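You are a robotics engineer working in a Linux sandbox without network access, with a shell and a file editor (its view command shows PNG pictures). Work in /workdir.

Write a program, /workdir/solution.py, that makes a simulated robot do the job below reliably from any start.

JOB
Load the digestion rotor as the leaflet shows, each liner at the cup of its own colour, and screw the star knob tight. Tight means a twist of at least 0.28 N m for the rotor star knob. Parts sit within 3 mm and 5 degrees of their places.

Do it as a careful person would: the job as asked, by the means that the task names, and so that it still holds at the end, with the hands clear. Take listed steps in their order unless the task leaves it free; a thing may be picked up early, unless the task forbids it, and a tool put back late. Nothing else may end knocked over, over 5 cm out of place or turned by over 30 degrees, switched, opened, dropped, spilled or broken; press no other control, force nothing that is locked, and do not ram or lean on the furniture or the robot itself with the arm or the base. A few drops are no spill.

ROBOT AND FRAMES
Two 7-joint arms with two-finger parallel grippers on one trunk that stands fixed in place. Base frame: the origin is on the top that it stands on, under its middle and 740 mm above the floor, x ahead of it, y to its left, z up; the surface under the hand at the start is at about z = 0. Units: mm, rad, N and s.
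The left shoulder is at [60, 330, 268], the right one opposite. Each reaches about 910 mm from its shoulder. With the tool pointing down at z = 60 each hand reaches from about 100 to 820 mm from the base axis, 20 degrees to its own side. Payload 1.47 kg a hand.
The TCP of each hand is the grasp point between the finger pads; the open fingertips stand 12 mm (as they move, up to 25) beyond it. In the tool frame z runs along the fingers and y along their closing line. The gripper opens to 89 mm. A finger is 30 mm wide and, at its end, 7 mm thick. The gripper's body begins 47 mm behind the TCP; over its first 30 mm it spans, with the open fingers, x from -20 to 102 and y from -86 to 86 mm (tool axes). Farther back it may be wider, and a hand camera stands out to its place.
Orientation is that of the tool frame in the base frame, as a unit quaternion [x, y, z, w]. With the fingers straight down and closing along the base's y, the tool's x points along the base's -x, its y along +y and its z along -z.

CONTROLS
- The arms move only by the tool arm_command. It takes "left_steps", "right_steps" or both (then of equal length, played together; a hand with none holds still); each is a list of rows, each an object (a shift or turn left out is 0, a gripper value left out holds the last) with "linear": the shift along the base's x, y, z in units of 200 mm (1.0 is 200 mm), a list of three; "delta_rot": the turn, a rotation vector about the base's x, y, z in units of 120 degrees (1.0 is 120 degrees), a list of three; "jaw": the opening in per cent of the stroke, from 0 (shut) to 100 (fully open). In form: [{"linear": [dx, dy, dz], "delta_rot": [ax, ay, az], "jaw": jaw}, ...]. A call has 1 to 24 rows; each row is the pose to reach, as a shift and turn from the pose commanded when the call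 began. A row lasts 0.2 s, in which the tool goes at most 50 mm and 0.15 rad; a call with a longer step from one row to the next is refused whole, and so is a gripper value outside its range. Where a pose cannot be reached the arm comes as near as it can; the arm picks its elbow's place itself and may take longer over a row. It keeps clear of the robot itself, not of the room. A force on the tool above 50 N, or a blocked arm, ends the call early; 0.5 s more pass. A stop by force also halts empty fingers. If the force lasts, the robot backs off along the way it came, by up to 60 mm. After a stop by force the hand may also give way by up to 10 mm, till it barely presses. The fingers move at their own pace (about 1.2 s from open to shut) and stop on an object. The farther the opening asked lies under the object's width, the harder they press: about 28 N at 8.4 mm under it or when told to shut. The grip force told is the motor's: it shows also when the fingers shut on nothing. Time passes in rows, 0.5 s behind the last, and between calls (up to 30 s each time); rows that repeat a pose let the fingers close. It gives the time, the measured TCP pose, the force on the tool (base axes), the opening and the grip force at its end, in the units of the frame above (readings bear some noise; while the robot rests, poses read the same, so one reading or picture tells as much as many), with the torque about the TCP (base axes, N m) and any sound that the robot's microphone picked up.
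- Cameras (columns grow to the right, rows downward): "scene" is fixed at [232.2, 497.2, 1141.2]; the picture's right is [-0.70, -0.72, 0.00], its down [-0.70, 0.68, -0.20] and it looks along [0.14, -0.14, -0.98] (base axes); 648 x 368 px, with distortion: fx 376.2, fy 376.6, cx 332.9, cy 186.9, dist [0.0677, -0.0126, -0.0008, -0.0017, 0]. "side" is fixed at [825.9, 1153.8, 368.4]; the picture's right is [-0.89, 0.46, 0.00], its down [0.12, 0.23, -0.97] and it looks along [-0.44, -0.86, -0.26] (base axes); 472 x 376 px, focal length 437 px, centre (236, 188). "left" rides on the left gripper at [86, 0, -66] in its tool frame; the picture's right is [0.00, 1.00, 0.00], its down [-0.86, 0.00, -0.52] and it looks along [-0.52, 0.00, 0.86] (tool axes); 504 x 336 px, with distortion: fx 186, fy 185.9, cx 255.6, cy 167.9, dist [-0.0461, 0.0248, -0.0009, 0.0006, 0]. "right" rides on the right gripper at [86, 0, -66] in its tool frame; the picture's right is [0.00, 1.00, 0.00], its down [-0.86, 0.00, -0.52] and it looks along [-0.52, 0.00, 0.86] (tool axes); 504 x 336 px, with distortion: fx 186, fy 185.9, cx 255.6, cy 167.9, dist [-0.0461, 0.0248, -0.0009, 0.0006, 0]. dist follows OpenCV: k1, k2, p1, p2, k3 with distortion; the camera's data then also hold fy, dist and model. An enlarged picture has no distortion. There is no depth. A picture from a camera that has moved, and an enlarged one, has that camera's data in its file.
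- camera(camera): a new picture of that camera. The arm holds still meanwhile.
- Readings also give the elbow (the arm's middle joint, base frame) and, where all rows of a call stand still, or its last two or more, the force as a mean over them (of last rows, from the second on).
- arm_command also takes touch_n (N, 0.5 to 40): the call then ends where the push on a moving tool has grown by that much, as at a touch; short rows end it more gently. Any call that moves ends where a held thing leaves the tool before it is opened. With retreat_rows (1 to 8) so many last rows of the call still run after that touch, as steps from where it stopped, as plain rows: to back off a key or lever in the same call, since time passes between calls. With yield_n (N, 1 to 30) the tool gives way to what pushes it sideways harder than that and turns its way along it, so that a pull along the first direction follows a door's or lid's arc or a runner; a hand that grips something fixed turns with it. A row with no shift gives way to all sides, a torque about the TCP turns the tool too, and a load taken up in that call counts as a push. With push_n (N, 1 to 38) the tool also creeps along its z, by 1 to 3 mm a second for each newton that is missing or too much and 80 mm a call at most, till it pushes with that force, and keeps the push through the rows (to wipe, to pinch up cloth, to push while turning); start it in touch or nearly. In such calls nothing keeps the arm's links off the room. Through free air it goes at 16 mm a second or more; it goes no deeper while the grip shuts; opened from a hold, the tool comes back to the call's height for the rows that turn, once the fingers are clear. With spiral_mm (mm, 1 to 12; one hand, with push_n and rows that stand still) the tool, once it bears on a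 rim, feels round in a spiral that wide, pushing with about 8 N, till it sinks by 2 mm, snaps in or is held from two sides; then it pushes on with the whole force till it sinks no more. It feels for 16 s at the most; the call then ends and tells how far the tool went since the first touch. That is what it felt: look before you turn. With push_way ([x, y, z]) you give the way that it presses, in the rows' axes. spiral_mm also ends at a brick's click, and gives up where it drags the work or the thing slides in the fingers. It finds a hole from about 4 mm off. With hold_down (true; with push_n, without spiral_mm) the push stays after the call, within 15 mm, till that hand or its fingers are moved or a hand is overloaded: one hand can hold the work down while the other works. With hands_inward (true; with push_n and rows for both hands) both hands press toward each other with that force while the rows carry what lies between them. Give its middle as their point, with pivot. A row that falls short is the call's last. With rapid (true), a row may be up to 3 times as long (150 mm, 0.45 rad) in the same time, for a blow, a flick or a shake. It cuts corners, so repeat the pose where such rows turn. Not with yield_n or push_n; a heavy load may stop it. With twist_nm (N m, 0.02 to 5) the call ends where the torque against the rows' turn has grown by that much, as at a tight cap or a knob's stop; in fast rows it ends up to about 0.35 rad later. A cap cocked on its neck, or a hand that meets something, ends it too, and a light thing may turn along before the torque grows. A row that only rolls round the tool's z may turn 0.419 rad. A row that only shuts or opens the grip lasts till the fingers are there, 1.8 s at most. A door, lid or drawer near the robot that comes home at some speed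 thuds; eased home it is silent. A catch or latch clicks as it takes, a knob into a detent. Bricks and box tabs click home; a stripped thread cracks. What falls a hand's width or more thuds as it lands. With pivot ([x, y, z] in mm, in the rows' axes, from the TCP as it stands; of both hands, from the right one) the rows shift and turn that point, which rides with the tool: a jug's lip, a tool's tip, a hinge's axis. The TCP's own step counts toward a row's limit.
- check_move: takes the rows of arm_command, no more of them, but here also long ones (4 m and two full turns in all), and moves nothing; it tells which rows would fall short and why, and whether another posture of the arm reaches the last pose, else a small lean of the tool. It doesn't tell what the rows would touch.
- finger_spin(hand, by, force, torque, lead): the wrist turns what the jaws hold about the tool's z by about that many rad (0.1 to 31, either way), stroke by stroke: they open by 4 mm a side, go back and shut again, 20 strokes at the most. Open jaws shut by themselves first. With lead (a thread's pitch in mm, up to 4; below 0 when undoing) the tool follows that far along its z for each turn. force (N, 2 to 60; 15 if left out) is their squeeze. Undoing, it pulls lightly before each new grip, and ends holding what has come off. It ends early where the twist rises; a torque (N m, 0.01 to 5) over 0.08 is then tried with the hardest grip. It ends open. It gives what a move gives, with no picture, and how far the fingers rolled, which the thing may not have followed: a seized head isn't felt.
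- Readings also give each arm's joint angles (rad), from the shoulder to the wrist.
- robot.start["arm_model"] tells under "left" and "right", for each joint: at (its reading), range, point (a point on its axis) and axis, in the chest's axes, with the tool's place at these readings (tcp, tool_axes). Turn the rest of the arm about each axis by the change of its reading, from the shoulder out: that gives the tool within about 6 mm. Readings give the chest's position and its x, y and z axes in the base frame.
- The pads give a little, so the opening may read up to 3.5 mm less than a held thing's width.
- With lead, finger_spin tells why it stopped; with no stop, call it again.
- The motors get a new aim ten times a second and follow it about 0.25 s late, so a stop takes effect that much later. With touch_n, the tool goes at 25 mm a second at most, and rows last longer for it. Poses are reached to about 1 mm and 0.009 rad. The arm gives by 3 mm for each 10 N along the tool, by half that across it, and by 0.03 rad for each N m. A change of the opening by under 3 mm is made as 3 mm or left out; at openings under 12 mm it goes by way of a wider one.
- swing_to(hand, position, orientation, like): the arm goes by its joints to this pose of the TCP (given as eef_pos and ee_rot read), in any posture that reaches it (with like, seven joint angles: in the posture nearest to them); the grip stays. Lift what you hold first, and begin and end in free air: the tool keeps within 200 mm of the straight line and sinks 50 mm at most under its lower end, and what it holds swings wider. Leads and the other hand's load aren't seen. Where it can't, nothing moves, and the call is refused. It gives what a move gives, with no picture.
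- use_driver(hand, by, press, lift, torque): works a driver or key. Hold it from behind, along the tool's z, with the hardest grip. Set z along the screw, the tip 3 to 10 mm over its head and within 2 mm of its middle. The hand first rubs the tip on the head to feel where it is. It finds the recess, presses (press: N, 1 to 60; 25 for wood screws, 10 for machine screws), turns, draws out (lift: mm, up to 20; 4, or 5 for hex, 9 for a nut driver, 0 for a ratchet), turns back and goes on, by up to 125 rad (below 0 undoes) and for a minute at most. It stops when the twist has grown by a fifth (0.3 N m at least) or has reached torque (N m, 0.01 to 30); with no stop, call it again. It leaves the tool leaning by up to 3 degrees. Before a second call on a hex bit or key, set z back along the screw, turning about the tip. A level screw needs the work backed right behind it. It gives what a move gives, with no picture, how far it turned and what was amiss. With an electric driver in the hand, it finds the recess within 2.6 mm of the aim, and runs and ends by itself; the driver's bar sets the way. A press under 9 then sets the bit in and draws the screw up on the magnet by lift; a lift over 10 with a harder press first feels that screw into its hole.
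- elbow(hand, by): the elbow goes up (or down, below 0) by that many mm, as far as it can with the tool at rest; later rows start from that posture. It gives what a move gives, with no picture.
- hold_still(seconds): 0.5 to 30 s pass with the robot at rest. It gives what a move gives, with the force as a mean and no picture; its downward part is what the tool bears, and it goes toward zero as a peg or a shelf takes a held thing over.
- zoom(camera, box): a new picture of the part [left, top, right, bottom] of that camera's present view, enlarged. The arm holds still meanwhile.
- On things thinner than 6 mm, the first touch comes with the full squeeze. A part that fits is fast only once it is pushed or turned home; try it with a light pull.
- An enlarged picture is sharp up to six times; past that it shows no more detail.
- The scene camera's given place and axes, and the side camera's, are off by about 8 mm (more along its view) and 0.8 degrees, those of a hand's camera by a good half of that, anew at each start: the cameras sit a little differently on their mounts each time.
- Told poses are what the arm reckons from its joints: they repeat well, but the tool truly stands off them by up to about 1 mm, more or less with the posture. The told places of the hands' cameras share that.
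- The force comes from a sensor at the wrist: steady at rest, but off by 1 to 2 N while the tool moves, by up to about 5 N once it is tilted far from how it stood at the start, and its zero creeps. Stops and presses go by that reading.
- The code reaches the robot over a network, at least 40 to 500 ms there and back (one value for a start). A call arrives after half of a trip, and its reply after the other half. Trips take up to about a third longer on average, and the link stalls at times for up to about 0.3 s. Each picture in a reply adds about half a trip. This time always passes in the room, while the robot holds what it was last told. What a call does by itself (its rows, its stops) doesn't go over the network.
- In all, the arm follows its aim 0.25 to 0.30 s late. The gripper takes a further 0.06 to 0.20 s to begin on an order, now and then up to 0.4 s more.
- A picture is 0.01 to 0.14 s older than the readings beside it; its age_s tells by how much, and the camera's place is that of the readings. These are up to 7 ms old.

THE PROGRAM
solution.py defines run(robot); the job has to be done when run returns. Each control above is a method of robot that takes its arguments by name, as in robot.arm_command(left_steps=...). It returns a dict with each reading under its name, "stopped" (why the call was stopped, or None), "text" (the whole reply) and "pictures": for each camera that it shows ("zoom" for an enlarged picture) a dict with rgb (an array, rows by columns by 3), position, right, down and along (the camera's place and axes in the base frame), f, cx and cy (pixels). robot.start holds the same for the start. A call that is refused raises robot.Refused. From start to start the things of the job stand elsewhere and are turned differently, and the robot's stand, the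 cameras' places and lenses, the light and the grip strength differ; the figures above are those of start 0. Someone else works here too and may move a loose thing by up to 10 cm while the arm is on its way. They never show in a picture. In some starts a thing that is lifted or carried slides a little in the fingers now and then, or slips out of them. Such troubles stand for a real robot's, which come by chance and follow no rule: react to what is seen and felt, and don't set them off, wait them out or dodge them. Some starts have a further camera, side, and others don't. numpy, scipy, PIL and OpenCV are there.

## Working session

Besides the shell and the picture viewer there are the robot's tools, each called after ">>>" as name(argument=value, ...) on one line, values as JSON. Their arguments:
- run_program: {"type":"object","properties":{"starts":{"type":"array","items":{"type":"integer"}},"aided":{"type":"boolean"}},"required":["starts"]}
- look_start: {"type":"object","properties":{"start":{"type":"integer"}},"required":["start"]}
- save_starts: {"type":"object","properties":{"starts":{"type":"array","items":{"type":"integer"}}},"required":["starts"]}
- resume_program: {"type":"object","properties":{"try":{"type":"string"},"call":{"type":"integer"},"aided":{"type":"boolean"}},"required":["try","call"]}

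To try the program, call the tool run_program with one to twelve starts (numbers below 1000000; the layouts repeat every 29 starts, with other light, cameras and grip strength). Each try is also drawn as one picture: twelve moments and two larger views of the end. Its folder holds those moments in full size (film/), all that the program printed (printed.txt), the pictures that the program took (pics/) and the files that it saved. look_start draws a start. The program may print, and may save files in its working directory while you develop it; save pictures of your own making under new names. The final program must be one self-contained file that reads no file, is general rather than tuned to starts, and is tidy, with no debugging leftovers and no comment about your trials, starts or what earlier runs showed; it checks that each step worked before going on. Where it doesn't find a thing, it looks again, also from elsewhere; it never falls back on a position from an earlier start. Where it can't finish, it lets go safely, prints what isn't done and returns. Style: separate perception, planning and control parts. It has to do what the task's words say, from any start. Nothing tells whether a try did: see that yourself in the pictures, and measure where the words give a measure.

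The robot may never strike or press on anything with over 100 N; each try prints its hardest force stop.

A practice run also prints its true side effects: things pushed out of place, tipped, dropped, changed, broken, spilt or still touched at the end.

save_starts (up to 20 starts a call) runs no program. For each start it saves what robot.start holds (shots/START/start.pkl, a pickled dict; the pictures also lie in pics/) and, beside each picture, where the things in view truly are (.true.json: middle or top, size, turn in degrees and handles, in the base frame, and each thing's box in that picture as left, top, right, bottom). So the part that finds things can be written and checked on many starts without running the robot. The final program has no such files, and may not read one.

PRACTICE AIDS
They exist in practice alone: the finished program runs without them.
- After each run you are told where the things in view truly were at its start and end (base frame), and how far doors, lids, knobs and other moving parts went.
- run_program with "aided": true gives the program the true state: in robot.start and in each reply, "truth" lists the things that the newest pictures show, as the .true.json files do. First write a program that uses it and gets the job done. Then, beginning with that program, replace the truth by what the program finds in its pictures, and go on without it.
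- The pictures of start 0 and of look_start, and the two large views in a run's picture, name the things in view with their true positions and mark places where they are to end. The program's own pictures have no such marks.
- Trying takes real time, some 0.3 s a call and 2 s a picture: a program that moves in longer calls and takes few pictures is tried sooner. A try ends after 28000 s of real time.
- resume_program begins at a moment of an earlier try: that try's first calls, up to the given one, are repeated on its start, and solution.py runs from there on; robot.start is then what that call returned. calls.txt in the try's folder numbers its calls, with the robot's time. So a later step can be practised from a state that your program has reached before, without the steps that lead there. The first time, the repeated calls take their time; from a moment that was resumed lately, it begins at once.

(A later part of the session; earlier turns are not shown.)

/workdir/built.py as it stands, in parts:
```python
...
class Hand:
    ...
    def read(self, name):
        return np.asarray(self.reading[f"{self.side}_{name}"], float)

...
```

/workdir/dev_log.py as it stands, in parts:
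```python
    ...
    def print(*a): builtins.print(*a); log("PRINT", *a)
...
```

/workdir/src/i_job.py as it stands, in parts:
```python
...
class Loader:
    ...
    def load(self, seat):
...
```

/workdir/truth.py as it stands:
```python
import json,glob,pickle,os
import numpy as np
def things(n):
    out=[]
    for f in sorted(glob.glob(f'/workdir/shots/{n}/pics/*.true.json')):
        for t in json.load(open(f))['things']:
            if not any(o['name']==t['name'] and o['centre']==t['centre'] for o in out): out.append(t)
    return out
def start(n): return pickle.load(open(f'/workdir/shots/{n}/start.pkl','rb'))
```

>>> run_program(starts=[122,123,124,125,126,127,128,129,130,131,132,133])

```text
start 122: the program ran to its end; ended at 733 s after 465 calls; force stops 0; side effects: none; picture: runs/033_start122/film.png
truly, at the start (base frame, mm): digestion rotor middle [333.0, 281.0, 84.0], turned -4.0 degrees; pressure sleeve middle [94.0, 245.0, 42.0], turned 168.0 degrees; red banded liner middle [402.0, 52.0, 52.0], turned -44.0 degrees; liner lid middle [201.0, 568.0, 14.0], turned 46.0 degrees; pressure sleeve middle [166.0, 312.0, 42.0], turned -7.0 degrees; yellow banded liner middle [337.0, 112.0, 52.0], turned -136.0 degrees; liner lid middle [163.0, 227.0, 14.0], turned 8.0 degrees; pressure sleeve middle [258.0, 460.0, 42.0], turned -120.0 degrees; green banded liner middle [405.0, 137.0, 52.0], turned -53.0 degrees; liner lid middle [71.0, 154.0, 14.0], turned 60.0 degrees; pressure sleeve middle [510.0, 554.0, 42.0], turned -63.0 degrees; blue banded liner middle [268.0, 60.0, 52.0], turned -174.0 degrees; liner lid middle [457.0, -62.0, 14.0], turned 103.0 degrees; rotor clamping cross middle [248.0, 680.0, 15.0], turned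 -89.0 degrees; rotor star knob middle [230.0, -28.0, 11.0], turned -87.0 degrees; weighing paper box middle [628.0, -320.0, 25.0], turned -84.0 degrees
truly, at the end (base frame, mm): digestion rotor middle [333.0, 281.0, 84.0], turned -5.0 degrees; pressure sleeve middle [369.0, 238.0, 56.0], turned -141.0 degrees; red banded liner middle [290.0, 245.0, 66.0], turned -106.0 degrees; liner lid middle [297.0, 324.0, 124.0], turned 56.0 degrees; pressure sleeve middle [375.0, 317.0, 56.0], turned 22.0 degrees; yellow banded liner middle [369.0, 238.0, 66.0], turned -107.0 degrees; liner lid middle [370.0, 238.0, 124.0], turned 38.0 degrees; pressure sleeve middle [297.0, 324.0, 56.0], turned -60.0 degrees; green banded liner middle [375.0, 317.0, 66.0], turned -17.0 degrees; liner lid middle [376.0, 317.0, 124.0], turned 129.0 degrees; pressure sleeve middle [290.0, 245.0, 56.0], turned 137.0 degrees; blue banded liner middle [297.0, 323.0, 66.0], turned -33.0 degrees; liner lid middle [290.0, 245.0, 124.0], turned 120.0 degrees; rotor clamping cross middle [333.0, 281.0, 138.0], turned 175.0 degrees; rotor star knob middle [333.0, 281.0, 164.0], turned -54.0 degrees
sleeve at the green cup: the arm can't reach the pose
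lid at the red cup: the part is no longer where it was
The rotor is loaded and the knob tightened to 0.44 N m.
real 473 s, cpu 33 s, calls 465

start 123: the program ran to its end; ended at 700 s after 449 calls; force stops 0; side effects: none; picture: runs/033_start123/film.png
truly, at the start (base frame, mm): digestion rotor middle [316.0, 218.0, 84.0], turned -134.0 degrees; pressure sleeve middle [475.0, 258.0, 42.0], turned -18.0 degrees; red banded liner middle [244.0, -77.0, 52.0], turned -40.0 degrees; liner lid middle [144.0, 202.0, 14.0], turned 0.0 degrees; pressure sleeve middle [495.0, 583.0, 42.0], turned 145.0 degrees; yellow banded liner middle [398.0, 52.0, 52.0], turned -145.0 degrees; liner lid middle [564.0, 216.0, 14.0], turned -47.0 degrees; pressure sleeve middle [526.0, 378.0, 42.0], turned -127.0 degrees; green banded liner middle [268.0, 60.0, 52.0], turned -161.0 degrees; liner lid middle [453.0, 359.0, 14.0], turned -137.0 degrees; pressure sleeve middle [297.0, 415.0, 42.0], turned 116.0 degrees; blue banded liner middle [210.0, 23.0, 52.0], turned -2.0 degrees; liner lid middle [19.0, 174.0, 14.0], turned 29.0 degrees; rotor clamping cross middle [636.0, 459.0, 15.0], turned -139.0 degrees; rotor star knob middle [160.0, 97.0, 11.0], turned 82.0 degrees; leaflet middle [591.0, 27.0, 133.0], turned -133.0 degrees
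truly, at the end (base frame, mm): digestion rotor middle [314.0, 218.0, 84.0], turned -137.0 degrees; pressure sleeve middle [370.0, 216.0, 56.0], turned -10.0 degrees; red banded liner middle [315.0, 274.0, 66.0], turned 80.0 degrees; liner lid middle [313.0, 161.0, 124.0], turned 28.0 degrees; pressure sleeve middle [313.0, 162.0, 56.0], turned 22.0 degrees; yellow banded liner middle [258.0, 219.0, 66.0], turned 110.0 degrees; liner lid middle [258.0, 219.0, 124.0], turned -169.0 degrees; pressure sleeve middle [315.0, 274.0, 56.0], turned -47.0 degrees; green banded liner middle [313.0, 162.0, 66.0], turned -166.0 degrees; liner lid middle [316.0, 274.0, 124.0], turned -128.0 degrees; pressure sleeve middle [258.0, 219.0, 56.0], turned -45.0 degrees; blue banded liner middle [370.0, 216.0, 66.0], turned 35.0 degrees; liner lid middle [371.0, 216.0, 124.0], turned 127.0 degrees; rotor clamping cross middle [315.0, 217.0, 138.0], turned -136.0 degrees; rotor star knob middle [314.0, 218.0, 164.0], turned 160.0 degrees
The rotor is loaded and the knob tightened to 0.47 N m.
real 468 s, cpu 29 s, calls 449

start 124: the program ran to its end; ended at 779 s after 473 calls; force stops 0; side effects: none; picture: runs/033_start124/film.png
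truly, at the start (base frame, mm): digestion rotor middle [348.0, 206.0, 84.0], turned -131.0 degrees; pressure sleeve middle [118.0, 213.0, 42.0], turned -32.0 degrees; red banded liner middle [194.0, -61.0, 52.0], turned -132.0 degrees; liner lid middle [665.0, 344.0, 14.0], turned -56.0 degrees; pressure sleeve middle [557.0, 395.0, 42.0], turned -90.0 degrees; yellow banded liner middle [232.0, 129.0, 52.0], turned -71.0 degrees; liner lid middle [324.0, 31.0, 14.0], turned -73.0 degrees; pressure sleeve middle [401.0, 413.0, 42.0], turned -140.0 degrees; green banded liner middle [247.0, 20.0, 52.0], turned 179.0 degrees; liner lid middle [56.0, 157.0, 14.0], turned -169.0 degrees; pressure sleeve middle [409.0, 62.0, 42.0], turned -27.0 degrees; blue banded liner middle [135.0, 83.0, 52.0], turned -71.0 degrees; liner lid middle [313.0, -44.0, 14.0], turned -142.0 degrees; rotor clamping cross middle [738.0, 529.0, 15.0], turned -93.0 degrees; rotor star knob middle [45.0, -79.0, 11.0], turned 40.0 degrees; leaflet middle [553.0, 2.0, 133.0], turned -133.0 degrees
truly, at the end (base frame, mm): digestion rotor middle [348.0, 206.0, 84.0], turned -131.0 degrees; pressure sleeve middle [404.0, 209.0, 56.0], turned 12.0 degrees; red banded liner middle [345.0, 262.0, 66.0], turned 2.0 degrees; liner lid middle [292.0, 202.0, 124.0], turned -173.0 degrees; pressure sleeve middle [352.0, 150.0, 56.0], turned -157.0 degrees; yellow banded liner middle [292.0, 202.0, 66.0], turned -168.0 degrees; liner lid middle [345.0, 262.0, 124.0], turned 10.0 degrees; pressure sleeve middle [292.0, 202.0, 56.0], turned 64.0 degrees; green banded liner middle [352.0, 150.0, 66.0], turned -180.0 degrees; liner lid middle [404.0, 209.0, 124.0], turned -126.0 degrees; pressure sleeve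 middle [345.0, 262.0, 56.0], turned 157.0 degrees; blue banded liner middle [405.0, 209.0, 66.0], turned -19.0 degrees; liner lid middle [352.0, 150.0, 124.0], turned -99.0 degrees; rotor clamping cross middle [349.0, 206.0, 138.0], turned 138.0 degrees; rotor star knob middle [348.0, 206.0, 164.0], turned 114.0 degrees
The rotor is loaded and the knob tightened to 0.44 N m.
real 502 s, cpu 31 s, calls 473

start 125: the program ran to its end; ended at 837 s after 468 calls; force stops 0; side effects: none; picture: runs/033_start125/film.png
truly, at the start (base frame, mm): digestion rotor middle [308.0, 208.0, 84.0], turned -147.0 degrees; pressure sleeve middle [565.0, 362.0, 42.0], turned -98.0 degrees; red banded liner middle [275.0, -99.0, 52.0], turned 28.0 degrees; liner lid middle [460.0, 517.0, 14.0], turned -128.0 degrees; pressure sleeve middle [453.0, 329.0, 42.0], turned 44.0 degrees; yellow banded liner middle [251.0, 24.0, 52.0], turned -151.0 degrees; liner lid middle [458.0, 121.0, 14.0], turned -163.0 degrees; pressure sleeve middle [661.0, 366.0, 42.0], turned 56.0 degrees; green banded liner middle [183.0, -18.0, 52.0], turned 132.0 degrees; liner lid middle [500.0, 267.0, 14.0], turned -18.0 degrees; pressure sleeve middle [591.0, 244.0, 42.0], turned -125.0 degrees; blue banded liner middle [75.0, 69.0, 52.0], turned 107.0 degrees; liner lid middle [148.0, 107.0, 14.0], turned 155.0 degrees; rotor clamping cross middle [628.0, 541.0, 15.0], turned 156.0 degrees; rotor star knob middle [89.0, -160.0, 11.0], turned -6.0 degrees; leaflet middle [557.0, 0.0, 133.0], turned -135.0 degrees
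truly, at the end (base frame, mm): digestion rotor middle [308.0, 208.0, 84.0], turned -147.0 degrees; pressure sleeve middle [296.0, 153.0, 56.0], turned 160.0 degrees; red banded liner middle [321.0, 263.0, 66.0], turned 56.0 degrees; liner lid middle [321.0, 263.0, 124.0], turned -141.0 degrees; pressure sleeve middle [321.0, 263.0, 56.0], turned 111.0 degrees; yellow banded liner middle [254.0, 220.0, 66.0], turned 117.0 degrees; liner lid middle [254.0, 220.0, 124.0], turned 64.0 degrees; pressure sleeve middle [254.0, 220.0, 56.0], turned -107.0 degrees; green banded liner middle [296.0, 153.0, 66.0], turned 137.0 degrees; liner lid middle [296.0, 153.0, 124.0], turned -51.0 degrees; pressure sleeve middle [364.0, 195.0, 56.0], turned -128.0 degrees; blue banded liner middle [364.0, 195.0, 66.0], turned 175.0 degrees; liner lid middle [364.0, 196.0, 124.0], turned -157.0 degrees; rotor clamping cross middle [309.0, 208.0, 138.0], turned 123.0 degrees; rotor star knob middle [150.0, 108.0, 11.0], turned 87.0 degrees
knob: the arm can't reach the pose
knob: the arm can't reach the pose
knob: the arm can't reach the pose
knob: the arm can't reach the pose
knob: the arm can't reach the pose
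knob: the arm can't reach the pose
knob: the hand fell short of its goal
knob: the arm can't reach the pose
knob: the arm can't reach the pose
knob: the arm can't reach the pose
Stopped because 10 tries at one step failed. Not done: knob, tightening the knob.
real 426 s, cpu 40 s, calls 468

start 126: the program ran to its end; ended at 764 s after 470 calls; force stops 0; side effects: none; picture: runs/033_start126/film.png
truly, at the start (base frame, mm): digestion rotor middle [268.0, -314.0, 84.0], turned -85.0 degrees; pressure sleeve middle [55.0, -191.0, 42.0], turned -14.0 degrees; red banded liner middle [516.0, -553.0, 52.0], turned 91.0 degrees; liner lid middle [480.0, 27.0, 14.0], turned 24.0 degrees; pressure sleeve middle [441.0, -254.0, 42.0], turned -38.0 degrees; yellow banded liner middle [327.0, -488.0, 52.0], turned -135.0 degrees; liner lid middle [119.0, -125.0, 14.0], turned 67.0 degrees; pressure sleeve middle [402.0, -151.0, 42.0], turned -97.0 degrees; green banded liner middle [408.0, -521.0, 52.0], turned -70.0 degrees; liner lid middle [407.0, -408.0, 14.0], turned -27.0 degrees; pressure sleeve middle [222.0, -75.0, 42.0], turned 65.0 degrees; blue banded liner middle [246.0, -536.0, 52.0], turned -107.0 degrees; liner lid middle [244.0, -605.0, 14.0], turned 75.0 degrees; rotor clamping cross middle [142.0, 82.0, 15.0], turned -20.0 degrees; rotor star knob middle [448.0, -665.0, 11.0], turned 23.0 degrees; leaflet middle [592.0, -295.0, 133.0], turned -92.0 degrees
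truly, at the end (base frame, mm): digestion rotor middle [268.0, -314.0, 84.0], turned -85.0 degrees; pressure sleeve middle [304.0, -271.0, 56.0], turned -86.0 degrees; red banded liner middle [226.0, -278.0, 66.0], turned 151.0 degrees; liner lid middle [305.0, -271.0, 124.0], turned -6.0 degrees; pressure sleeve middle [226.0, -277.0, 56.0], turned 11.0 degrees; yellow banded liner middle [232.0, -357.0, 66.0], turned 135.0 degrees; liner lid middle [312.0, -350.0, 124.0], turned -14.0 degrees; pressure sleeve middle [312.0, -350.0, 56.0], turned -137.0 degrees; green banded liner middle [311.0, -350.0, 66.0], turned -50.0 degrees; liner lid middle [232.0, -357.0, 124.0], turned -86.0 degrees; pressure sleeve middle [232.0, -357.0, 56.0], turned -97.0 degrees; blue banded liner middle [304.0, -271.0, 66.0], turned -48.0 degrees; liner lid middle [226.0, -277.0, 124.0], turned -166.0 degrees; rotor clamping cross middle [269.0, -314.0, 138.0], turned -86.0 degrees; rotor star knob middle [268.0, -314.0, 164.0], turned 89.0 degrees
cross: the part is no longer where it was
The rotor is loaded and the knob tightened to 0.45 N m.
real 526 s, cpu 42 s, calls 470

start 127: the program ran to its end; ended at 732 s after 469 calls; force stops 0; side effects: none; picture: runs/033_start127/film.png
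truly, at the start (base frame, mm): digestion rotor middle [339.0, 173.0, 84.0], turned -136.0 degrees; pressure sleeve middle [519.0, 282.0, 42.0], turned -72.0 degrees; red banded liner middle [283.0, -123.0, 52.0], turned -7.0 degrees; liner lid middle [413.0, 410.0, 14.0], turned 63.0 degrees; pressure sleeve middle [473.0, 444.0, 42.0], turned -34.0 degrees; yellow banded liner middle [258.0, 58.0, 52.0], turned -120.0 degrees; liner lid middle [193.0, 393.0, 14.0], turned -107.0 degrees; pressure sleeve middle [399.0, 599.0, 42.0], turned 139.0 degrees; green banded liner middle [302.0, -15.0, 52.0], turned 84.0 degrees; liner lid middle [469.0, 225.0, 14.0], turned -36.0 degrees; pressure sleeve middle [449.0, 357.0, 42.0], turned -52.0 degrees; blue banded liner middle [68.0, 70.0, 52.0], turned 94.0 degrees; liner lid middle [45.0, 158.0, 14.0], turned 100.0 degrees; rotor clamping cross middle [635.0, 462.0, 15.0], turned 161.0 degrees; rotor star knob middle [239.0, -71.0, 11.0], turned 163.0 degrees; leaflet middle [562.0, 5.0, 133.0], turned -132.0 degrees
truly, at the end (base frame, mm): digestion rotor middle [339.0, 173.0, 84.0], turned -136.0 degrees; pressure sleeve middle [340.0, 229.0, 56.0], turned 6.0 degrees; red banded liner middle [340.0, 230.0, 66.0], turned 109.0 degrees; liner lid middle [340.0, 230.0, 124.0], turned 62.0 degrees; pressure sleeve middle [282.0, 174.0, 56.0], turned 165.0 degrees; yellow banded liner middle [283.0, 174.0, 66.0], turned 150.0 degrees; liner lid middle [396.0, 172.0, 124.0], turned -158.0 degrees; pressure sleeve middle [395.0, 172.0, 56.0], turned 58.0 degrees; green banded liner middle [338.0, 116.0, 66.0], turned 85.0 degrees; liner lid middle [283.0, 173.0, 124.0], turned -137.0 degrees; pressure sleeve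 middle [338.0, 117.0, 56.0], turned -144.0 degrees; blue banded liner middle [395.0, 172.0, 66.0], turned 161.0 degrees; liner lid middle [339.0, 116.0, 124.0], turned 119.0 degrees; rotor clamping cross middle [340.0, 173.0, 138.0], turned 134.0 degrees; rotor star knob middle [339.0, 173.0, 164.0], turned -157.0 degrees
The rotor is loaded and the knob tightened to 0.43 N m.
real 500 s, cpu 32 s, calls 469

start 128: the program ran to its end; ended at 751 s after 449 calls; force stops 0; side effects: none; picture: runs/033_start128/film.png
truly, at the start (base frame, mm): digestion rotor middle [253.0, 204.0, 84.0], turned -66.0 degrees; pressure sleeve middle [377.0, 88.0, 42.0], turned 38.0 degrees; red banded liner middle [162.0, -63.0, 52.0], turned -68.0 degrees; liner lid middle [370.0, 355.0, 14.0], turned 99.0 degrees; pressure sleeve middle [446.0, 234.0, 42.0], turned -117.0 degrees; yellow banded liner middle [196.0, -14.0, 52.0], turned 60.0 degrees; liner lid middle [563.0, 280.0, 14.0], turned 94.0 degrees; pressure sleeve middle [471.0, 166.0, 42.0], turned 122.0 degrees; green banded liner middle [322.0, -31.0, 52.0], turned -64.0 degrees; liner lid middle [192.0, 413.0, 14.0], turned -52.0 degrees; pressure sleeve middle [450.0, 445.0, 42.0], turned -35.0 degrees; blue banded liner middle [252.0, -96.0, 52.0], turned -78.0 degrees; liner lid middle [86.0, 147.0, 14.0], turned -91.0 degrees; rotor clamping cross middle [606.0, 464.0, 15.0], turned -144.0 degrees; rotor star knob middle [35.0, -132.0, 11.0], turned -67.0 degrees; leaflet middle [511.0, -62.0, 133.0], turned -135.0 degrees
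truly, at the end (base frame, mm): digestion rotor middle [253.0, 204.0, 84.0], turned -66.0 degrees; pressure sleeve middle [201.0, 223.0, 56.0], turned 37.0 degrees; red banded liner middle [202.0, 224.0, 66.0], turned -16.0 degrees; liner lid middle [202.0, 223.0, 124.0], turned -22.0 degrees; pressure sleeve middle [233.0, 151.0, 56.0], turned 162.0 degrees; yellow banded liner middle [233.0, 151.0, 66.0], turned 58.0 degrees; liner lid middle [274.0, 257.0, 124.0], turned 104.0 degrees; pressure sleeve middle [306.0, 184.0, 56.0], turned 111.0 degrees; green banded liner middle [306.0, 184.0, 66.0], turned -32.0 degrees; liner lid middle [307.0, 184.0, 124.0], turned -114.0 degrees; pressure sleeve middle [273.0, 257.0, 56.0], turned -17.0 degrees; blue banded liner middle [273.0, 257.0, 66.0], turned 20.0 degrees; liner lid middle [234.0, 151.0, 124.0], turned -61.0 degrees; rotor clamping cross middle [254.0, 204.0, 138.0], turned -156.0 degrees; rotor star knob middle [253.0, 204.0, 164.0], turned 124.0 degrees
The rotor is loaded and the knob tightened to 0.43 N m.
real 509 s, cpu 43 s, calls 449

start 129: the program ran to its end; ended at 849 s after 499 calls; force stops 0; side effects: none; picture: runs/033_start129/film.png
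truly, at the start (base frame, mm): digestion rotor middle [184.0, 174.0, 84.0], turned -47.0 degrees; pressure sleeve middle [436.0, 273.0, 42.0], turned -38.0 degrees; red banded liner middle [231.0, -88.0, 52.0], turned -71.0 degrees; liner lid middle [347.0, 413.0, 14.0], turned -135.0 degrees; pressure sleeve middle [334.0, 248.0, 42.0], turned -47.0 degrees; yellow banded liner middle [157.0, -48.0, 52.0], turned -114.0 degrees; liner lid middle [386.0, 98.0, 14.0], turned 175.0 degrees; pressure sleeve middle [372.0, 319.0, 42.0], turned -129.0 degrees; green banded liner middle [308.0, -9.0, 52.0], turned 38.0 degrees; liner lid middle [168.0, -135.0, 14.0], turned -97.0 degrees; pressure sleeve middle [584.0, 238.0, 42.0], turned -116.0 degrees; blue banded liner middle [85.0, 39.0, 52.0], turned 34.0 degrees; liner lid middle [242.0, 10.0, 14.0], turned -77.0 degrees; rotor clamping cross middle [554.0, 485.0, 15.0], turned -64.0 degrees; rotor star knob middle [97.0, -104.0, 11.0], turned 11.0 degrees; leaflet middle [500.0, -44.0, 133.0], turned -133.0 degrees
truly, at the end (base frame, mm): digestion rotor middle [184.0, 174.0, 84.0], turned -47.0 degrees; pressure sleeve middle [240.0, 172.0, 56.0], turned -60.0 degrees; red banded liner middle [127.0, 176.0, 66.0], turned -176.0 degrees; liner lid middle [240.0, 171.0, 124.0], turned 173.0 degrees; pressure sleeve middle [186.0, 230.0, 56.0], turned 31.0 degrees; yellow banded liner middle [182.0, 118.0, 66.0], turned -96.0 degrees; liner lid middle [127.0, 176.0, 124.0], turned 103.0 degrees; pressure sleeve middle [127.0, 176.0, 56.0], turned 20.0 degrees; green banded liner middle [239.0, 171.0, 66.0], turned 69.0 degrees; liner lid middle [181.0, 118.0, 124.0], turned -98.0 degrees; pressure sleeve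 middle [182.0, 118.0, 56.0], turned -158.0 degrees; blue banded liner middle [186.0, 230.0, 66.0], turned -107.0 degrees; liner lid middle [186.0, 230.0, 124.0], turned -8.0 degrees; rotor clamping cross middle [184.0, 174.0, 138.0], turned -137.0 degrees; rotor star knob middle [184.0, 174.0, 164.0], turned 14.0 degrees
The rotor is loaded and the knob tightened to 0.42 N m.
real 552 s, cpu 44 s, calls 499

start 130: the program ran to its end; ended at 821 s after 515 calls; force stops 0; side effects: none; picture: runs/033_start130/film.png
truly, at the start (base frame, mm): digestion rotor middle [355.0, -229.0, 84.0], turned -51.0 degrees; pressure sleeve middle [59.0, -202.0, 42.0], turned 25.0 degrees; red banded liner middle [707.0, -242.0, 52.0], turned -88.0 degrees; liner lid middle [433.0, -93.0, 14.0], turned -166.0 degrees; pressure sleeve middle [281.0, -65.0, 42.0], turned 150.0 degrees; yellow banded liner middle [470.0, -328.0, 52.0], turned -174.0 degrees; liner lid middle [246.0, -374.0, 14.0], turned -35.0 degrees; pressure sleeve middle [234.0, -141.0, 42.0], turned 5.0 degrees; green banded liner middle [540.0, -242.0, 52.0], turned -41.0 degrees; liner lid middle [632.0, -292.0, 14.0], turned -59.0 degrees; pressure sleeve middle [177.0, -38.0, 42.0], turned -112.0 degrees; blue banded liner middle [553.0, -372.0, 52.0], turned -147.0 degrees; liner lid middle [402.0, -405.0, 14.0], turned 143.0 degrees; rotor clamping cross middle [162.0, 133.0, 15.0], turned 85.0 degrees; rotor star knob middle [698.0, -458.0, 11.0], turned -10.0 degrees; leaflet middle [564.0, 0.0, 133.0], turned -44.0 degrees
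truly, at the end (base frame, mm): digestion rotor middle [355.0, -229.0, 84.0], turned -52.0 degrees; pressure sleeve middle [411.0, -235.0, 56.0], turned -47.0 degrees; red banded liner middle [300.0, -223.0, 66.0], turned 7.0 degrees; liner lid middle [300.0, -223.0, 124.0], turned -52.0 degrees; pressure sleeve middle [299.0, -223.0, 56.0], turned -117.0 degrees; yellow banded liner middle [349.0, -284.0, 66.0], turned 118.0 degrees; liner lid middle [411.0, -235.0, 124.0], turned -2.0 degrees; pressure sleeve middle [349.0, -285.0, 56.0], turned -102.0 degrees; green banded liner middle [411.0, -235.0, 66.0], turned -36.0 degrees; liner lid middle [349.0, -284.0, 124.0], turned -95.0 degrees; pressure sleeve middle [361.0, -173.0, 56.0], turned -109.0 degrees; blue banded liner middle [361.0, -173.0, 66.0], turned -94.0 degrees; liner lid middle [362.0, -173.0, 124.0], turned -35.0 degrees; rotor clamping cross middle [356.0, -229.0, 138.0], turned 129.0 degrees; rotor star knob middle [355.0, -229.0, 164.0], turned 33.0 degrees
lid at the blue cup: a move was stopped: stopped in row 10 (right hand): the held thing left the tool; the commanded pose is now the measured one
The rotor is loaded and the knob tightened to 0.44 N m.
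real 522 s, cpu 42 s, calls 515

start 131: the program ran to its end; ended at 959 s after 479 calls; force stops 0; side effects: none; picture: runs/033_start131/film.png
truly, at the start (base frame, mm): digestion rotor middle [333.0, 221.0, 84.0], turned -127.0 degrees; pressure sleeve middle [404.0, 86.0, 42.0], turned -74.0 degrees; red banded liner middle [205.0, -49.0, 52.0], turned 38.0 degrees; liner lid middle [555.0, 320.0, 14.0], turned 100.0 degrees; pressure sleeve middle [252.0, 414.0, 42.0], turned 92.0 degrees; yellow banded liner middle [204.0, 88.0, 52.0], turned -155.0 degrees; liner lid middle [429.0, 410.0, 14.0], turned -22.0 degrees; pressure sleeve middle [517.0, 186.0, 42.0], turned -174.0 degrees; green banded liner middle [369.0, 28.0, 52.0], turned -72.0 degrees; liner lid middle [273.0, 11.0, 14.0], turned -88.0 degrees; pressure sleeve middle [632.0, 233.0, 42.0], turned 96.0 degrees; blue banded liner middle [169.0, 6.0, 52.0], turned 77.0 degrees; liner lid middle [156.0, 135.0, 14.0], turned 97.0 degrees; rotor clamping cross middle [489.0, 543.0, 15.0], turned -8.0 degrees; rotor star knob middle [255.0, -130.0, 11.0], turned 113.0 degrees; leaflet middle [529.0, -26.0, 133.0], turned -135.0 degrees
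truly, at the end (base frame, mm): digestion rotor middle [332.0, 221.0, 84.0], turned -130.0 degrees; pressure sleeve middle [388.0, 226.0, 56.0], turned -9.0 degrees; red banded liner middle [327.0, 276.0, 66.0], turned 172.0 degrees; liner lid middle [277.0, 216.0, 124.0], turned 5.0 degrees; pressure sleeve middle [327.0, 276.0, 56.0], turned 158.0 degrees; yellow banded liner middle [277.0, 216.0, 66.0], turned 118.0 degrees; liner lid middle [337.0, 165.0, 124.0], turned -66.0 degrees; pressure sleeve middle [337.0, 165.0, 56.0], turned 98.0 degrees; green banded liner middle [336.0, 165.0, 66.0], turned -75.0 degrees; liner lid middle [327.0, 277.0, 124.0], turned 1.0 degrees; pressure sleeve middle [277.0, 216.0, 56.0], turned 1.0 degrees; blue banded liner middle [388.0, 226.0, 66.0], turned 136.0 degrees; liner lid middle [388.0, 226.0, 124.0], turned 142.0 degrees; rotor clamping cross middle [333.0, 221.0, 138.0], turned -40.0 degrees; rotor star knob middle [332.0, 221.0, 164.0], turned -93.0 degrees
lid at the red cup: the part is no longer where it was
The rotor is loaded and the knob tightened to 0.43 N m.
real 566 s, cpu 31 s, calls 479

start 132: the program ran to its end; ended at 666 s after 443 calls; force stops 0; side effects: none; picture: runs/033_start132/film.png
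truly, at the start (base frame, mm): digestion rotor middle [341.0, 211.0, 84.0], turned -137.0 degrees; pressure sleeve middle [693.0, 246.0, 42.0], turned -31.0 degrees; red banded liner middle [245.0, -77.0, 52.0], turned 136.0 degrees; liner lid middle [398.0, 334.0, 14.0], turned -139.0 degrees; pressure sleeve middle [574.0, 246.0, 42.0], turned 144.0 degrees; yellow banded liner middle [100.0, 171.0, 52.0], turned -64.0 degrees; liner lid middle [603.0, 356.0, 14.0], turned -76.0 degrees; pressure sleeve middle [633.0, 431.0, 42.0], turned 99.0 degrees; green banded liner middle [370.0, 42.0, 52.0], turned -135.0 degrees; liner lid middle [221.0, 356.0, 14.0], turned -173.0 degrees; pressure sleeve middle [263.0, 434.0, 42.0], turned 97.0 degrees; blue banded liner middle [228.0, 100.0, 52.0], turned -117.0 degrees; liner lid middle [297.0, -17.0, 14.0], turned 28.0 degrees; rotor clamping cross middle [497.0, 562.0, 15.0], turned 86.0 degrees; rotor star knob middle [132.0, -91.0, 11.0], turned -158.0 degrees; leaflet middle [531.0, -16.0, 133.0], turned -134.0 degrees
truly, at the end (base frame, mm): digestion rotor middle [339.0, 210.0, 84.0], turned -138.0 degrees; pressure sleeve middle [396.0, 207.0, 56.0], turned -65.0 degrees; red banded liner middle [343.0, 266.0, 66.0], turned -177.0 degrees; liner lid middle [336.0, 154.0, 124.0], turned 167.0 degrees; pressure sleeve middle [283.0, 214.0, 56.0], turned 10.0 degrees; yellow banded liner middle [283.0, 214.0, 66.0], turned -147.0 degrees; liner lid middle [343.0, 266.0, 124.0], turned -50.0 degrees; pressure sleeve middle [335.0, 154.0, 56.0], turned 25.0 degrees; green banded liner middle [336.0, 154.0, 66.0], turned -149.0 degrees; liner lid middle [396.0, 207.0, 124.0], turned 154.0 degrees; pressure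 sleeve middle [343.0, 266.0, 56.0], turned 145.0 degrees; blue banded liner middle [396.0, 207.0, 66.0], turned -78.0 degrees; liner lid middle [283.0, 213.0, 124.0], turned -16.0 degrees; rotor clamping cross middle [340.0, 210.0, 138.0], turned 41.0 degrees; rotor star knob middle [339.0, 210.0, 164.0], turned -129.0 degrees
The rotor is loaded and the knob tightened to 0.45 N m.
real 449 s, cpu 29 s, calls 443

start 133: the program ran to its end; ended at 753 s after 451 calls; force stops 0; side effects: none; picture: runs/033_start133/film.png
truly, at the start (base frame, mm): digestion rotor middle [339.0, 222.0, 84.0], turned 47.0 degrees; pressure sleeve middle [479.0, 278.0, 42.0], turned -89.0 degrees; red banded liner middle [196.0, -38.0, 52.0], turned -152.0 degrees; liner lid middle [476.0, 488.0, 14.0], turned -13.0 degrees; pressure sleeve middle [559.0, 305.0, 42.0], turned -72.0 degrees; yellow banded liner middle [254.0, 29.0, 52.0], turned -20.0 degrees; liner lid middle [582.0, 504.0, 14.0], turned -139.0 degrees; pressure sleeve middle [475.0, 161.0, 42.0], turned 101.0 degrees; green banded liner middle [320.0, 0.0, 52.0], turned -5.0 degrees; liner lid middle [417.0, 87.0, 14.0], turned -85.0 degrees; pressure sleeve middle [533.0, 203.0, 42.0], turned -146.0 degrees; blue banded liner middle [302.0, 64.0, 52.0], turned 34.0 degrees; liner lid middle [266.0, -119.0, 14.0], turned -134.0 degrees; rotor clamping cross middle [711.0, 440.0, 15.0], turned 4.0 degrees; rotor star knob middle [125.0, -3.0, 11.0], turned -91.0 degrees; leaflet middle [523.0, -25.0, 133.0], turned -135.0 degrees
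truly, at the end (base frame, mm): digestion rotor middle [338.0, 222.0, 84.0], turned 47.0 degrees; pressure sleeve middle [339.0, 167.0, 56.0], turned -167.0 degrees; red banded liner middle [340.0, 167.0, 66.0], turned -132.0 degrees; liner lid middle [337.0, 278.0, 124.0], turned -11.0 degrees; pressure sleeve middle [283.0, 221.0, 56.0], turned 149.0 degrees; yellow banded liner middle [394.0, 225.0, 66.0], turned 22.0 degrees; liner lid middle [340.0, 166.0, 124.0], turned 173.0 degrees; pressure sleeve middle [394.0, 224.0, 56.0], turned 112.0 degrees; green banded liner middle [337.0, 278.0, 66.0], turned 97.0 degrees; liner lid middle [283.0, 221.0, 124.0], turned 157.0 degrees; pressure sleeve middle [337.0, 278.0, 56.0], turned -64.0 degrees; blue banded liner middle [283.0, 221.0, 66.0], turned -5.0 degrees; liner lid middle [394.0, 224.0, 124.0], turned 18.0 degrees; rotor clamping cross middle [338.0, 222.0, 138.0], turned -43.0 degrees; rotor star knob middle [338.0, 222.0, 164.0], turned -49.0 degrees
The rotor is loaded and the knob tightened to 0.43 N m.
real 492 s, cpu 30 s, calls 451
```

```bash
cd /workdir && awk '$1>=325' runs/033_start125/log.txt | grep -v -E "TRACE $|pic [0-9]|coloured" | cut -c1-420 | head -70; echo; grep -n -B6 -A3 "can't reach" runs/033_start122/log.txt | cut -c1-420 | head -20
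```

```text
326 held 0.90 shift [-0.19 -0.07  0.09] turn [-0.03 -0.   -0.  ] gap 18.10
326 measure rotor 0.85 shift [-0.02 -0.29 -0.15] top [-0.02 -0.29 -0.15] tilt 0.00
328 held 0.83 shift [ 0.4   0.09 -0.43] turn [-0.02  0.01 -0.  ] gap 18.10
328 measure liner 0.93 shift [0.59 0.45 0.12] top [0.06 0.37 0.11] tilt 0.51
328   off [-1.13  0.06 42.15] 0.06 [ 0.41 -0.43  0.01  2.56  0.    1.02 -0.06]
331     [call 331 arm_command] stopped in row 13 (left hand): the force on the tool changed by as much as was asked; the commanded pose now lies on the row's line, as far along as the tool got 
331   down True short -1.05 [ 0.39  0.09 -1.05] [1.  0.  0.8] 18.10
334 measure lid 0.94 shift [ 0.26 -0.14 -0.19] top [ 0.18 -0.16 -0.19] tilt 0.14
334   seated lid at the blue cup [ 0.05 -1.63  0.77] 0.14
334 choice left 11.61 True
337 pick cross None [627.76 541.47   0.  ] moved [ 0.4  -0.13  0.  ] 0.82 [  0.36 605.79  34.65   0.01   0.     0.    -0.  ]
341 confirm cross 0.90 [-0.39 -0.17 -0.55] 0.94
343 confirm cross 0.89 [-0.18 -0.11 -0.45] 0.91
344 gripped 46.40 22.2 [1.2 0.2 0.1]
346 put cross 12.26 [ -0.46 276.71 157.95   0.24  -0.    -0.    -0.  ]
348 held 0.85 shift [-0.12  0.51 -0.13] turn [0.05 0.   0.12] gap 46.40
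348 measure rotor 0.76 shift [0.31 0.54 0.08] top [0.31 0.54 0.08] tilt 0.00
350 held 0.85 shift [-0.08 -0.32  0.15] turn [-0.02 -0.06  0.  ] gap 46.40
350 measure rotor 0.78 shift [-0.09 -0.21  0.05] top [-0.09 -0.21  0.05] tilt 0.00
350   off [ 0.09  0.07 99.15] 0.26 [ 0.42 -0.71  0.03  2.56  0.02  1.28  0.22]
353     [call 353 arm_command] stopped in row 20 (left hand): the force on the tool changed by as much as was asked; the commanded pose now lies on the row's line, as far along as the tool got 
353   down True short 0.05 [0.27 0.08 0.05] [0.9 0.2 0.3] 46.40
356 measure cross 0.89 shift [-0.17  0.05  0.12] top [-0.18 -0.01  0.12] tilt 0.08
356   seated cross [ 0.12 -0.06  0.12] 0.08
356 choice right -36.55 False
359     [call 359 elbow] None 
361     [call 361 elbow] None 
362 sight rotor 0.82 [308.72 202.16   0.22] 1.36
364 sight rotor 0.81 [313.38 208.78   0.14] 1.36
366     [call 366 elbow] None 
367 sight rotor 0.83 [307.   214.31   0.55] 1.36
369     [call 369 elbow] None 
370 sight rotor 0.84 [301.   208.59   0.45] 1.36
370 calibration right [ 0.57 -6.43 -4.09] [0.8  5.18 3.36] 0.18 [0.82 0.81 0.83 0.84]
373     [call 373 elbow] None 
374 pick knob None [  88.33 -159.48    0.  ] moved [-1.12  0.85  0.  ] 0.84 [  1.4  174.71  31.49  -0.25   0.     0.35  -0.  ]
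378 confirm knob 0.94 [-0.16 -0.41 -0.66] 1.00
380 confirm knob 0.95 [-0.23 -0.38 -0.77] 1.00
381 gripped 42.00 23.4 [-0.1 -0.3  0.5]
384 held 0.84 shift [0.03 0.12 0.53] turn [ 0.32 -0.01  0.42] gap 42.00
384 set down knob [148.75 107.19   0.  ] 0.00 [  1.38 446.26  31.02   1.42  -0.     0.35   0.  ]
386 held 0.80 shift [-0.13 -0.08 -0.35] turn [-0.16  0.29  0.09] gap 42.00
389     [call 389 arm_command] stopped in row 8 (right hand): the force on the tool changed by as much as was asked; the commanded pose now lies on the row's line, as far along as the tool got 
389   down [ 0.73  0.38 -0.68] [ 0.  -0.1  0.6] [ 1.04  0.38  0.46  2.21 -0.72  0.81 -0.74]
391 choice left 8.41 True
393     [call 393 elbow] None 
398     [call 398 elbow] None 
399 pick knob None [150.78 107.19   0.  ] moved [ 1.41 -0.35  0.  ] 0.87 [ -1.18 240.78  27.43   0.2    0.     0.    -0.  ]
400 check left hand would fall short: row 4, 5 (row 4: joint 1, 2 at its end (1 is at the shoulder); short by 10.0 mm and 0.0 rad; another posture of the arm reaches the last pose)
400 PRINT knob: the arm can't reach the pose
402 choice left 8.36 True
405     [call 405 elbow] None 
406 pick knob None [150.07 106.9    0.  ] moved [-0.78 -0.26  0.  ] 0.84 [ -1.19 240.78  27.43  -0.43   0.     0.     0.  ]
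407 check left hand would fall short: row 4, 5 (row 4: joint 1, 2 at its end (1 is at the shoulder); short by 10.0 mm and 0.0 rad; another posture of the arm reaches the last pose)
407 PRINT knob: the arm can't reach the pose
409 choice left 8.41 True
412     [call 412 elbow] None 
413 pick knob None [150.74 107.42   0.  ] moved [0.66 0.53 0.  ] 0.87 [ -1.18 240.55  27.43   0.83   0.     0.    -0.  ]
414 check left hand would fall short: row 4, 5 (row 4: joint 1, 2 at its end (1 is at the shoulder); short by 11.0 mm and 0.0 rad; another posture of the arm reaches the last pose)
414 PRINT knob: the arm can't reach the pose
416 choice left 8.36 True
419     [call 419 elbow] None 
420 pick knob None [150.74 107.91   0.  ] moved [0.06 0.54 0.  ] 0.83 [ -1.18 240.1   27.43   1.45   0.     0.    -0.  ]
421 check left hand would fall short: row 4, 5 (row 4: joint 1, 2 at its end (1 is at the shoulder); short by 11.0 mm and 0.0 rad; another posture of the arm reaches the last pose)
421 PRINT knob: the arm can't reach the pose
423 choice left 8.36 True
427     [call 427 elbow] None 
428 pick knob None [149.23 107.44   0.  ] moved [-1.6  -0.44  0.  ] 0.82 [ -1.19 239.97  27.43  -1.69   0.     0.     0.  ]
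429 check left hand would fall short: row 4, 5 (row 4: joint 1, 2 at its end (1 is at the shoulder); short by 11.0 mm and 0.0 rad; another posture of the arm reaches the last pose)
429 PRINT knob: the arm can't reach the pose

77- 88   seated sleeve at the red cup [-0.66 -0.65  0.18] 0.06
78- 88 choice left 0.74 True
79- 91     [call 91 elbow] None 
80- 92 pick sleeve None [165.62 312.19   0.  ] moved [-0.71  0.39 -0.02] 0.90 [ -0.19 110.1   68.49  -0.6    0.     0.52  -0.  ]
81- 93 check left hand would fall short: row 4, 5 (row 4: the arm would meet the robot's body; short by 15.0 mm and 0.0 rad; no clear posture reaches the last pose from here)
82- 93 TRACE 
83: 93 PRINT sleeve at the green cup: the arm can't reach the pose
84- 95 choice left -0.95 True
85- 98 pick sleeve None [165.47 311.42   0.  ] moved [-0.12 -0.74  0.  ] 0.91 [ -0.18 109.25  93.71  -0.09  -0.     0.35   0.  ]
86-102 confirm sleeve 0.92 [ 0.61  0.15 -0.32] 1.00
```

```bash
cd /workdir && sed -n '355,362p;390,401p' runs/033_start125/calls.txt | cut -c1-260; awk '$1>=430' runs/033_start125/log.txt | grep -v -E "TRACE $|pic [0-9]|coloured" | cut -c1-620 | grep -E "short|pick" | head; python3 - <<'EOF'
import pickle,numpy as np
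np.set_printoptions(precision=3,suppress=True)
s=pickle.load(open('shots/9/start.pkl','rb'))
for side in ('left','right'):
    m=s['arm_model'][side]
    print(side,{k:np.array(v).round(3).tolist() for k,v in m.items()})
EOF
```

```text
355 622.6 s arm_command
356 623.0 s zoom
357 628.5 s arm_command
358 633.3 s arm_command
359 635.0 s elbow
360 639.5 s arm_command
361 641.1 s elbow
362 641.5 s zoom
390 696.7 s arm_command
391 699.0 s arm_command
392 704.6 s arm_command
393 706.9 s elbow
394 708.1 s arm_command
395 712.9 s arm_command
396 717.6 s arm_command
397 722.7 s arm_command
398 724.3 s elbow
399 724.7 s camera
400 725.3 s check_move
401 727.0 s arm_command
436 pick knob None [150.67 108.26   0.  ] moved [1.51 0.81 0.  ] 0.86 [ -1.18 239.75  27.43   2.09   0.     0.    -0.  ]
437 check left hand would fall short: row 4, 5 (row 4: joint 1, 2 at its end (1 is at the shoulder); short by 11.0 mm and 0.0 rad; another posture of the arm reaches the last pose)
442 short time: 792.4
442 PRINT knob: the hand fell short of its goal
448 pick knob None [149.68 106.94   0.  ] moved [ 0.47 -1.03  0.  ] 0.85 [ -1.19 240.59  27.43  -1.05   0.     0.    -0.  ]
449 check left hand would fall short: row 4, 5 (row 4: joint 1, 2 at its end (1 is at the shoulder); short by 13.0 mm and 0.0 rad; another posture of the arm reaches the last pose)
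455 pick knob None [150.59 106.95   0.  ] moved [0.81 0.09 0.  ] 0.86 [ -1.19 240.93  27.43   0.2    0.     0.     0.  ]
456 check left hand would fall short: row 4, 5 (row 4: joint 1, 2 at its end (1 is at the shoulder); short by 10.0 mm and 0.0 rad; another posture of the arm reaches the last pose)
462 pick knob None [150.02 107.18   0.  ] moved [-0.51  0.24  0.  ] 0.84 [ -1.19 240.51  27.43  -0.43   0.     0.    -0.  ]
463 check left hand would fall short: row 4, 5 (row 4: joint 1, 2 at its end (1 is at the shoulder); short by 8.0 mm and 0.0 rad; another posture of the arm reaches the last pose)Traceback (most recent call last):
  File "<stdin>", line 6, in <module>
numpy._core._exceptions._UFuncOutputCastingError: Cannot cast ufunc 'multiply' output from dtype('float64') to dtype('bool') with casting rule 'same_kind'
```

```bash
cd /workdir; cat kin_test.py | head -40
```

```text
from truth import *
from scipy.spatial.transform import Rotation as Rot
np.set_printoptions(precision=3,suppress=True)
def fk(m,q):
    R=np.eye(3); t=np.zeros(3); pts=[];axs=[]
    for a,p,w,qq in zip(m['at'],m['point'],m['axis'],q):
        p=np.array(p); w=np.array(w)/np.linalg.norm(w)
        pts.append(R@p+t); axs.append(R@w)
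        Ri=Rot.from_rotvec(w*(qq-a)).as_matrix()
        t=R@(p-Ri@p)+t; R=R@Ri
    return R@np.array(m['tcp'])+t,R@np.array(m['tool_axes']).T,np.array(pts),np.array(axs)
for n in (0,10):
  s=start(n)
  for h in ('left','right'):
    p,R,pts,axs=fk(s['arm_model'][h],np.zeros(7)); print(h,p,R.round(2).tolist(),pts.round(1).tolist(),axs.round(2).tolist())
s=start(0); print(fk(s['arm_model']['left'],[-2.524, -1.304, 1.018, 1.826, 1.136, 2.005, 2.765])[0]+[0,0,268])
```

```bash
cd /workdir && python3 - <<'EOF'
import pickle,numpy as np
s=pickle.load(open('shots/9/start.pkl','rb'))
for side in ('left','right'):
    m=s['arm_model'][side]
    print(side,m['range'],m['at'], s[side+'_joint angles'])
EOF
python3 kin_test.py | head -2; ls runs/033_start125/pics | tail -5; ls runs/033_start125/film; python3 -c "
import json,glob
f=sorted(glob.glob('runs/033_start125/pics/*.json'))[-1]; print(f,open(f).read()[:600])"
```

```text
left [[-3.05433, 3.05433], [-2.02458, 2.05949], [-3.05433, 3.05433], [-0.05236, 3.15905], [-3.05433, 3.05433], [-1.65806, 3.10669], [-3.05433, 3.05433]] [-1.55963, -0.27873, 0.26669, 2.03191, 0.07295, 1.38056, 1.82492] [-1.56, -0.279, 0.267, 2.032, 0.073, 1.381, 1.826]
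right [[-3.05433, 3.05433], [-2.02458, 2.05949], [-3.05433, 3.05433], [-0.05236, 3.15905], [-3.05433, 3.05433], [-1.65806, 3.10669], [-3.05433, 3.05433]] [0.74421, 0.06091, 0.10821, 1.74323, -0.0075, 1.33622, -2.28865] [0.744, 0.061, 0.108, 1.744, -0.007, 1.337, -2.288]
left [-40.96  329.972 882.293] [[-1.0, 0.0, 0.0], [-0.0, -1.0, -0.0], [0.0, -0.0, 1.0]] [[60.0, 330.0, 0.0], [60.0, 330.0, 0.0], [60.1, 330.0, 293.0], [112.5, 330.0, 293.0], [35.0, 330.0, 635.5], [35.0, 330.0, 635.5], [-41.0, 329.9, 732.5]] [[0.0, 0.0, -1.0], [-0.0, 1.0, 0.0], [-0.0, -0.0, -1.0], [-0.0, 1.0, 0.0], [-0.0, 0.0, -1.0], [-0.0, 1.0, 0.0], [-0.0, 0.0, -1.0]]
right [ -40.937 -329.99   882.405] [[-1.0, 0.0, 0.0], [-0.0, -1.0, 0.0], [0.0, 0.0, 1.0]] [[60.0, -330.0, 0.0], [60.0, -330.0, 0.0], [60.0, -329.9, 293.0], [112.5, -330.0, 293.1], [35.1, -330.0, 635.6], [35.1, -330.0, 635.6], [-41.0, -330.0, 732.6]] [[0.0, 0.0, 1.0], [0.0, 1.0, 0.0], [0.0, -0.0, 1.0], [0.0, 1.0, -0.0], [0.0, 0.0, 1.0], [-0.0, 1.0, -0.0], [0.0, 0.0, 1.0]]
505_left.png
508_left.json
508_left.png
512_left.json
512_left.png
00_0s.png
01_42s.png
02_69s.png
03_107s.png
04_140s.png
05_204s.png
06_258s.png
07_362s.png
08_451s.png
09_629s.png
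10_743s.png
11_837s.png
runs/033_start125/pics/512_left.json {"position": [146.7, 20.7, 216.1], "right": [-0.9991, 0.0414, -0.0022], "down": [0.0343, 0.8549, 0.5176], "along": [0.0233, 0.5171, -0.8556], "f": 186.0, "cx": 255.6, "cy": 167.9, "fy": 185.9, "dist": [-0.0461, 0.0248, -0.0009, 0.0006, 0], "model": "radial", "age_s": 0.03}
```

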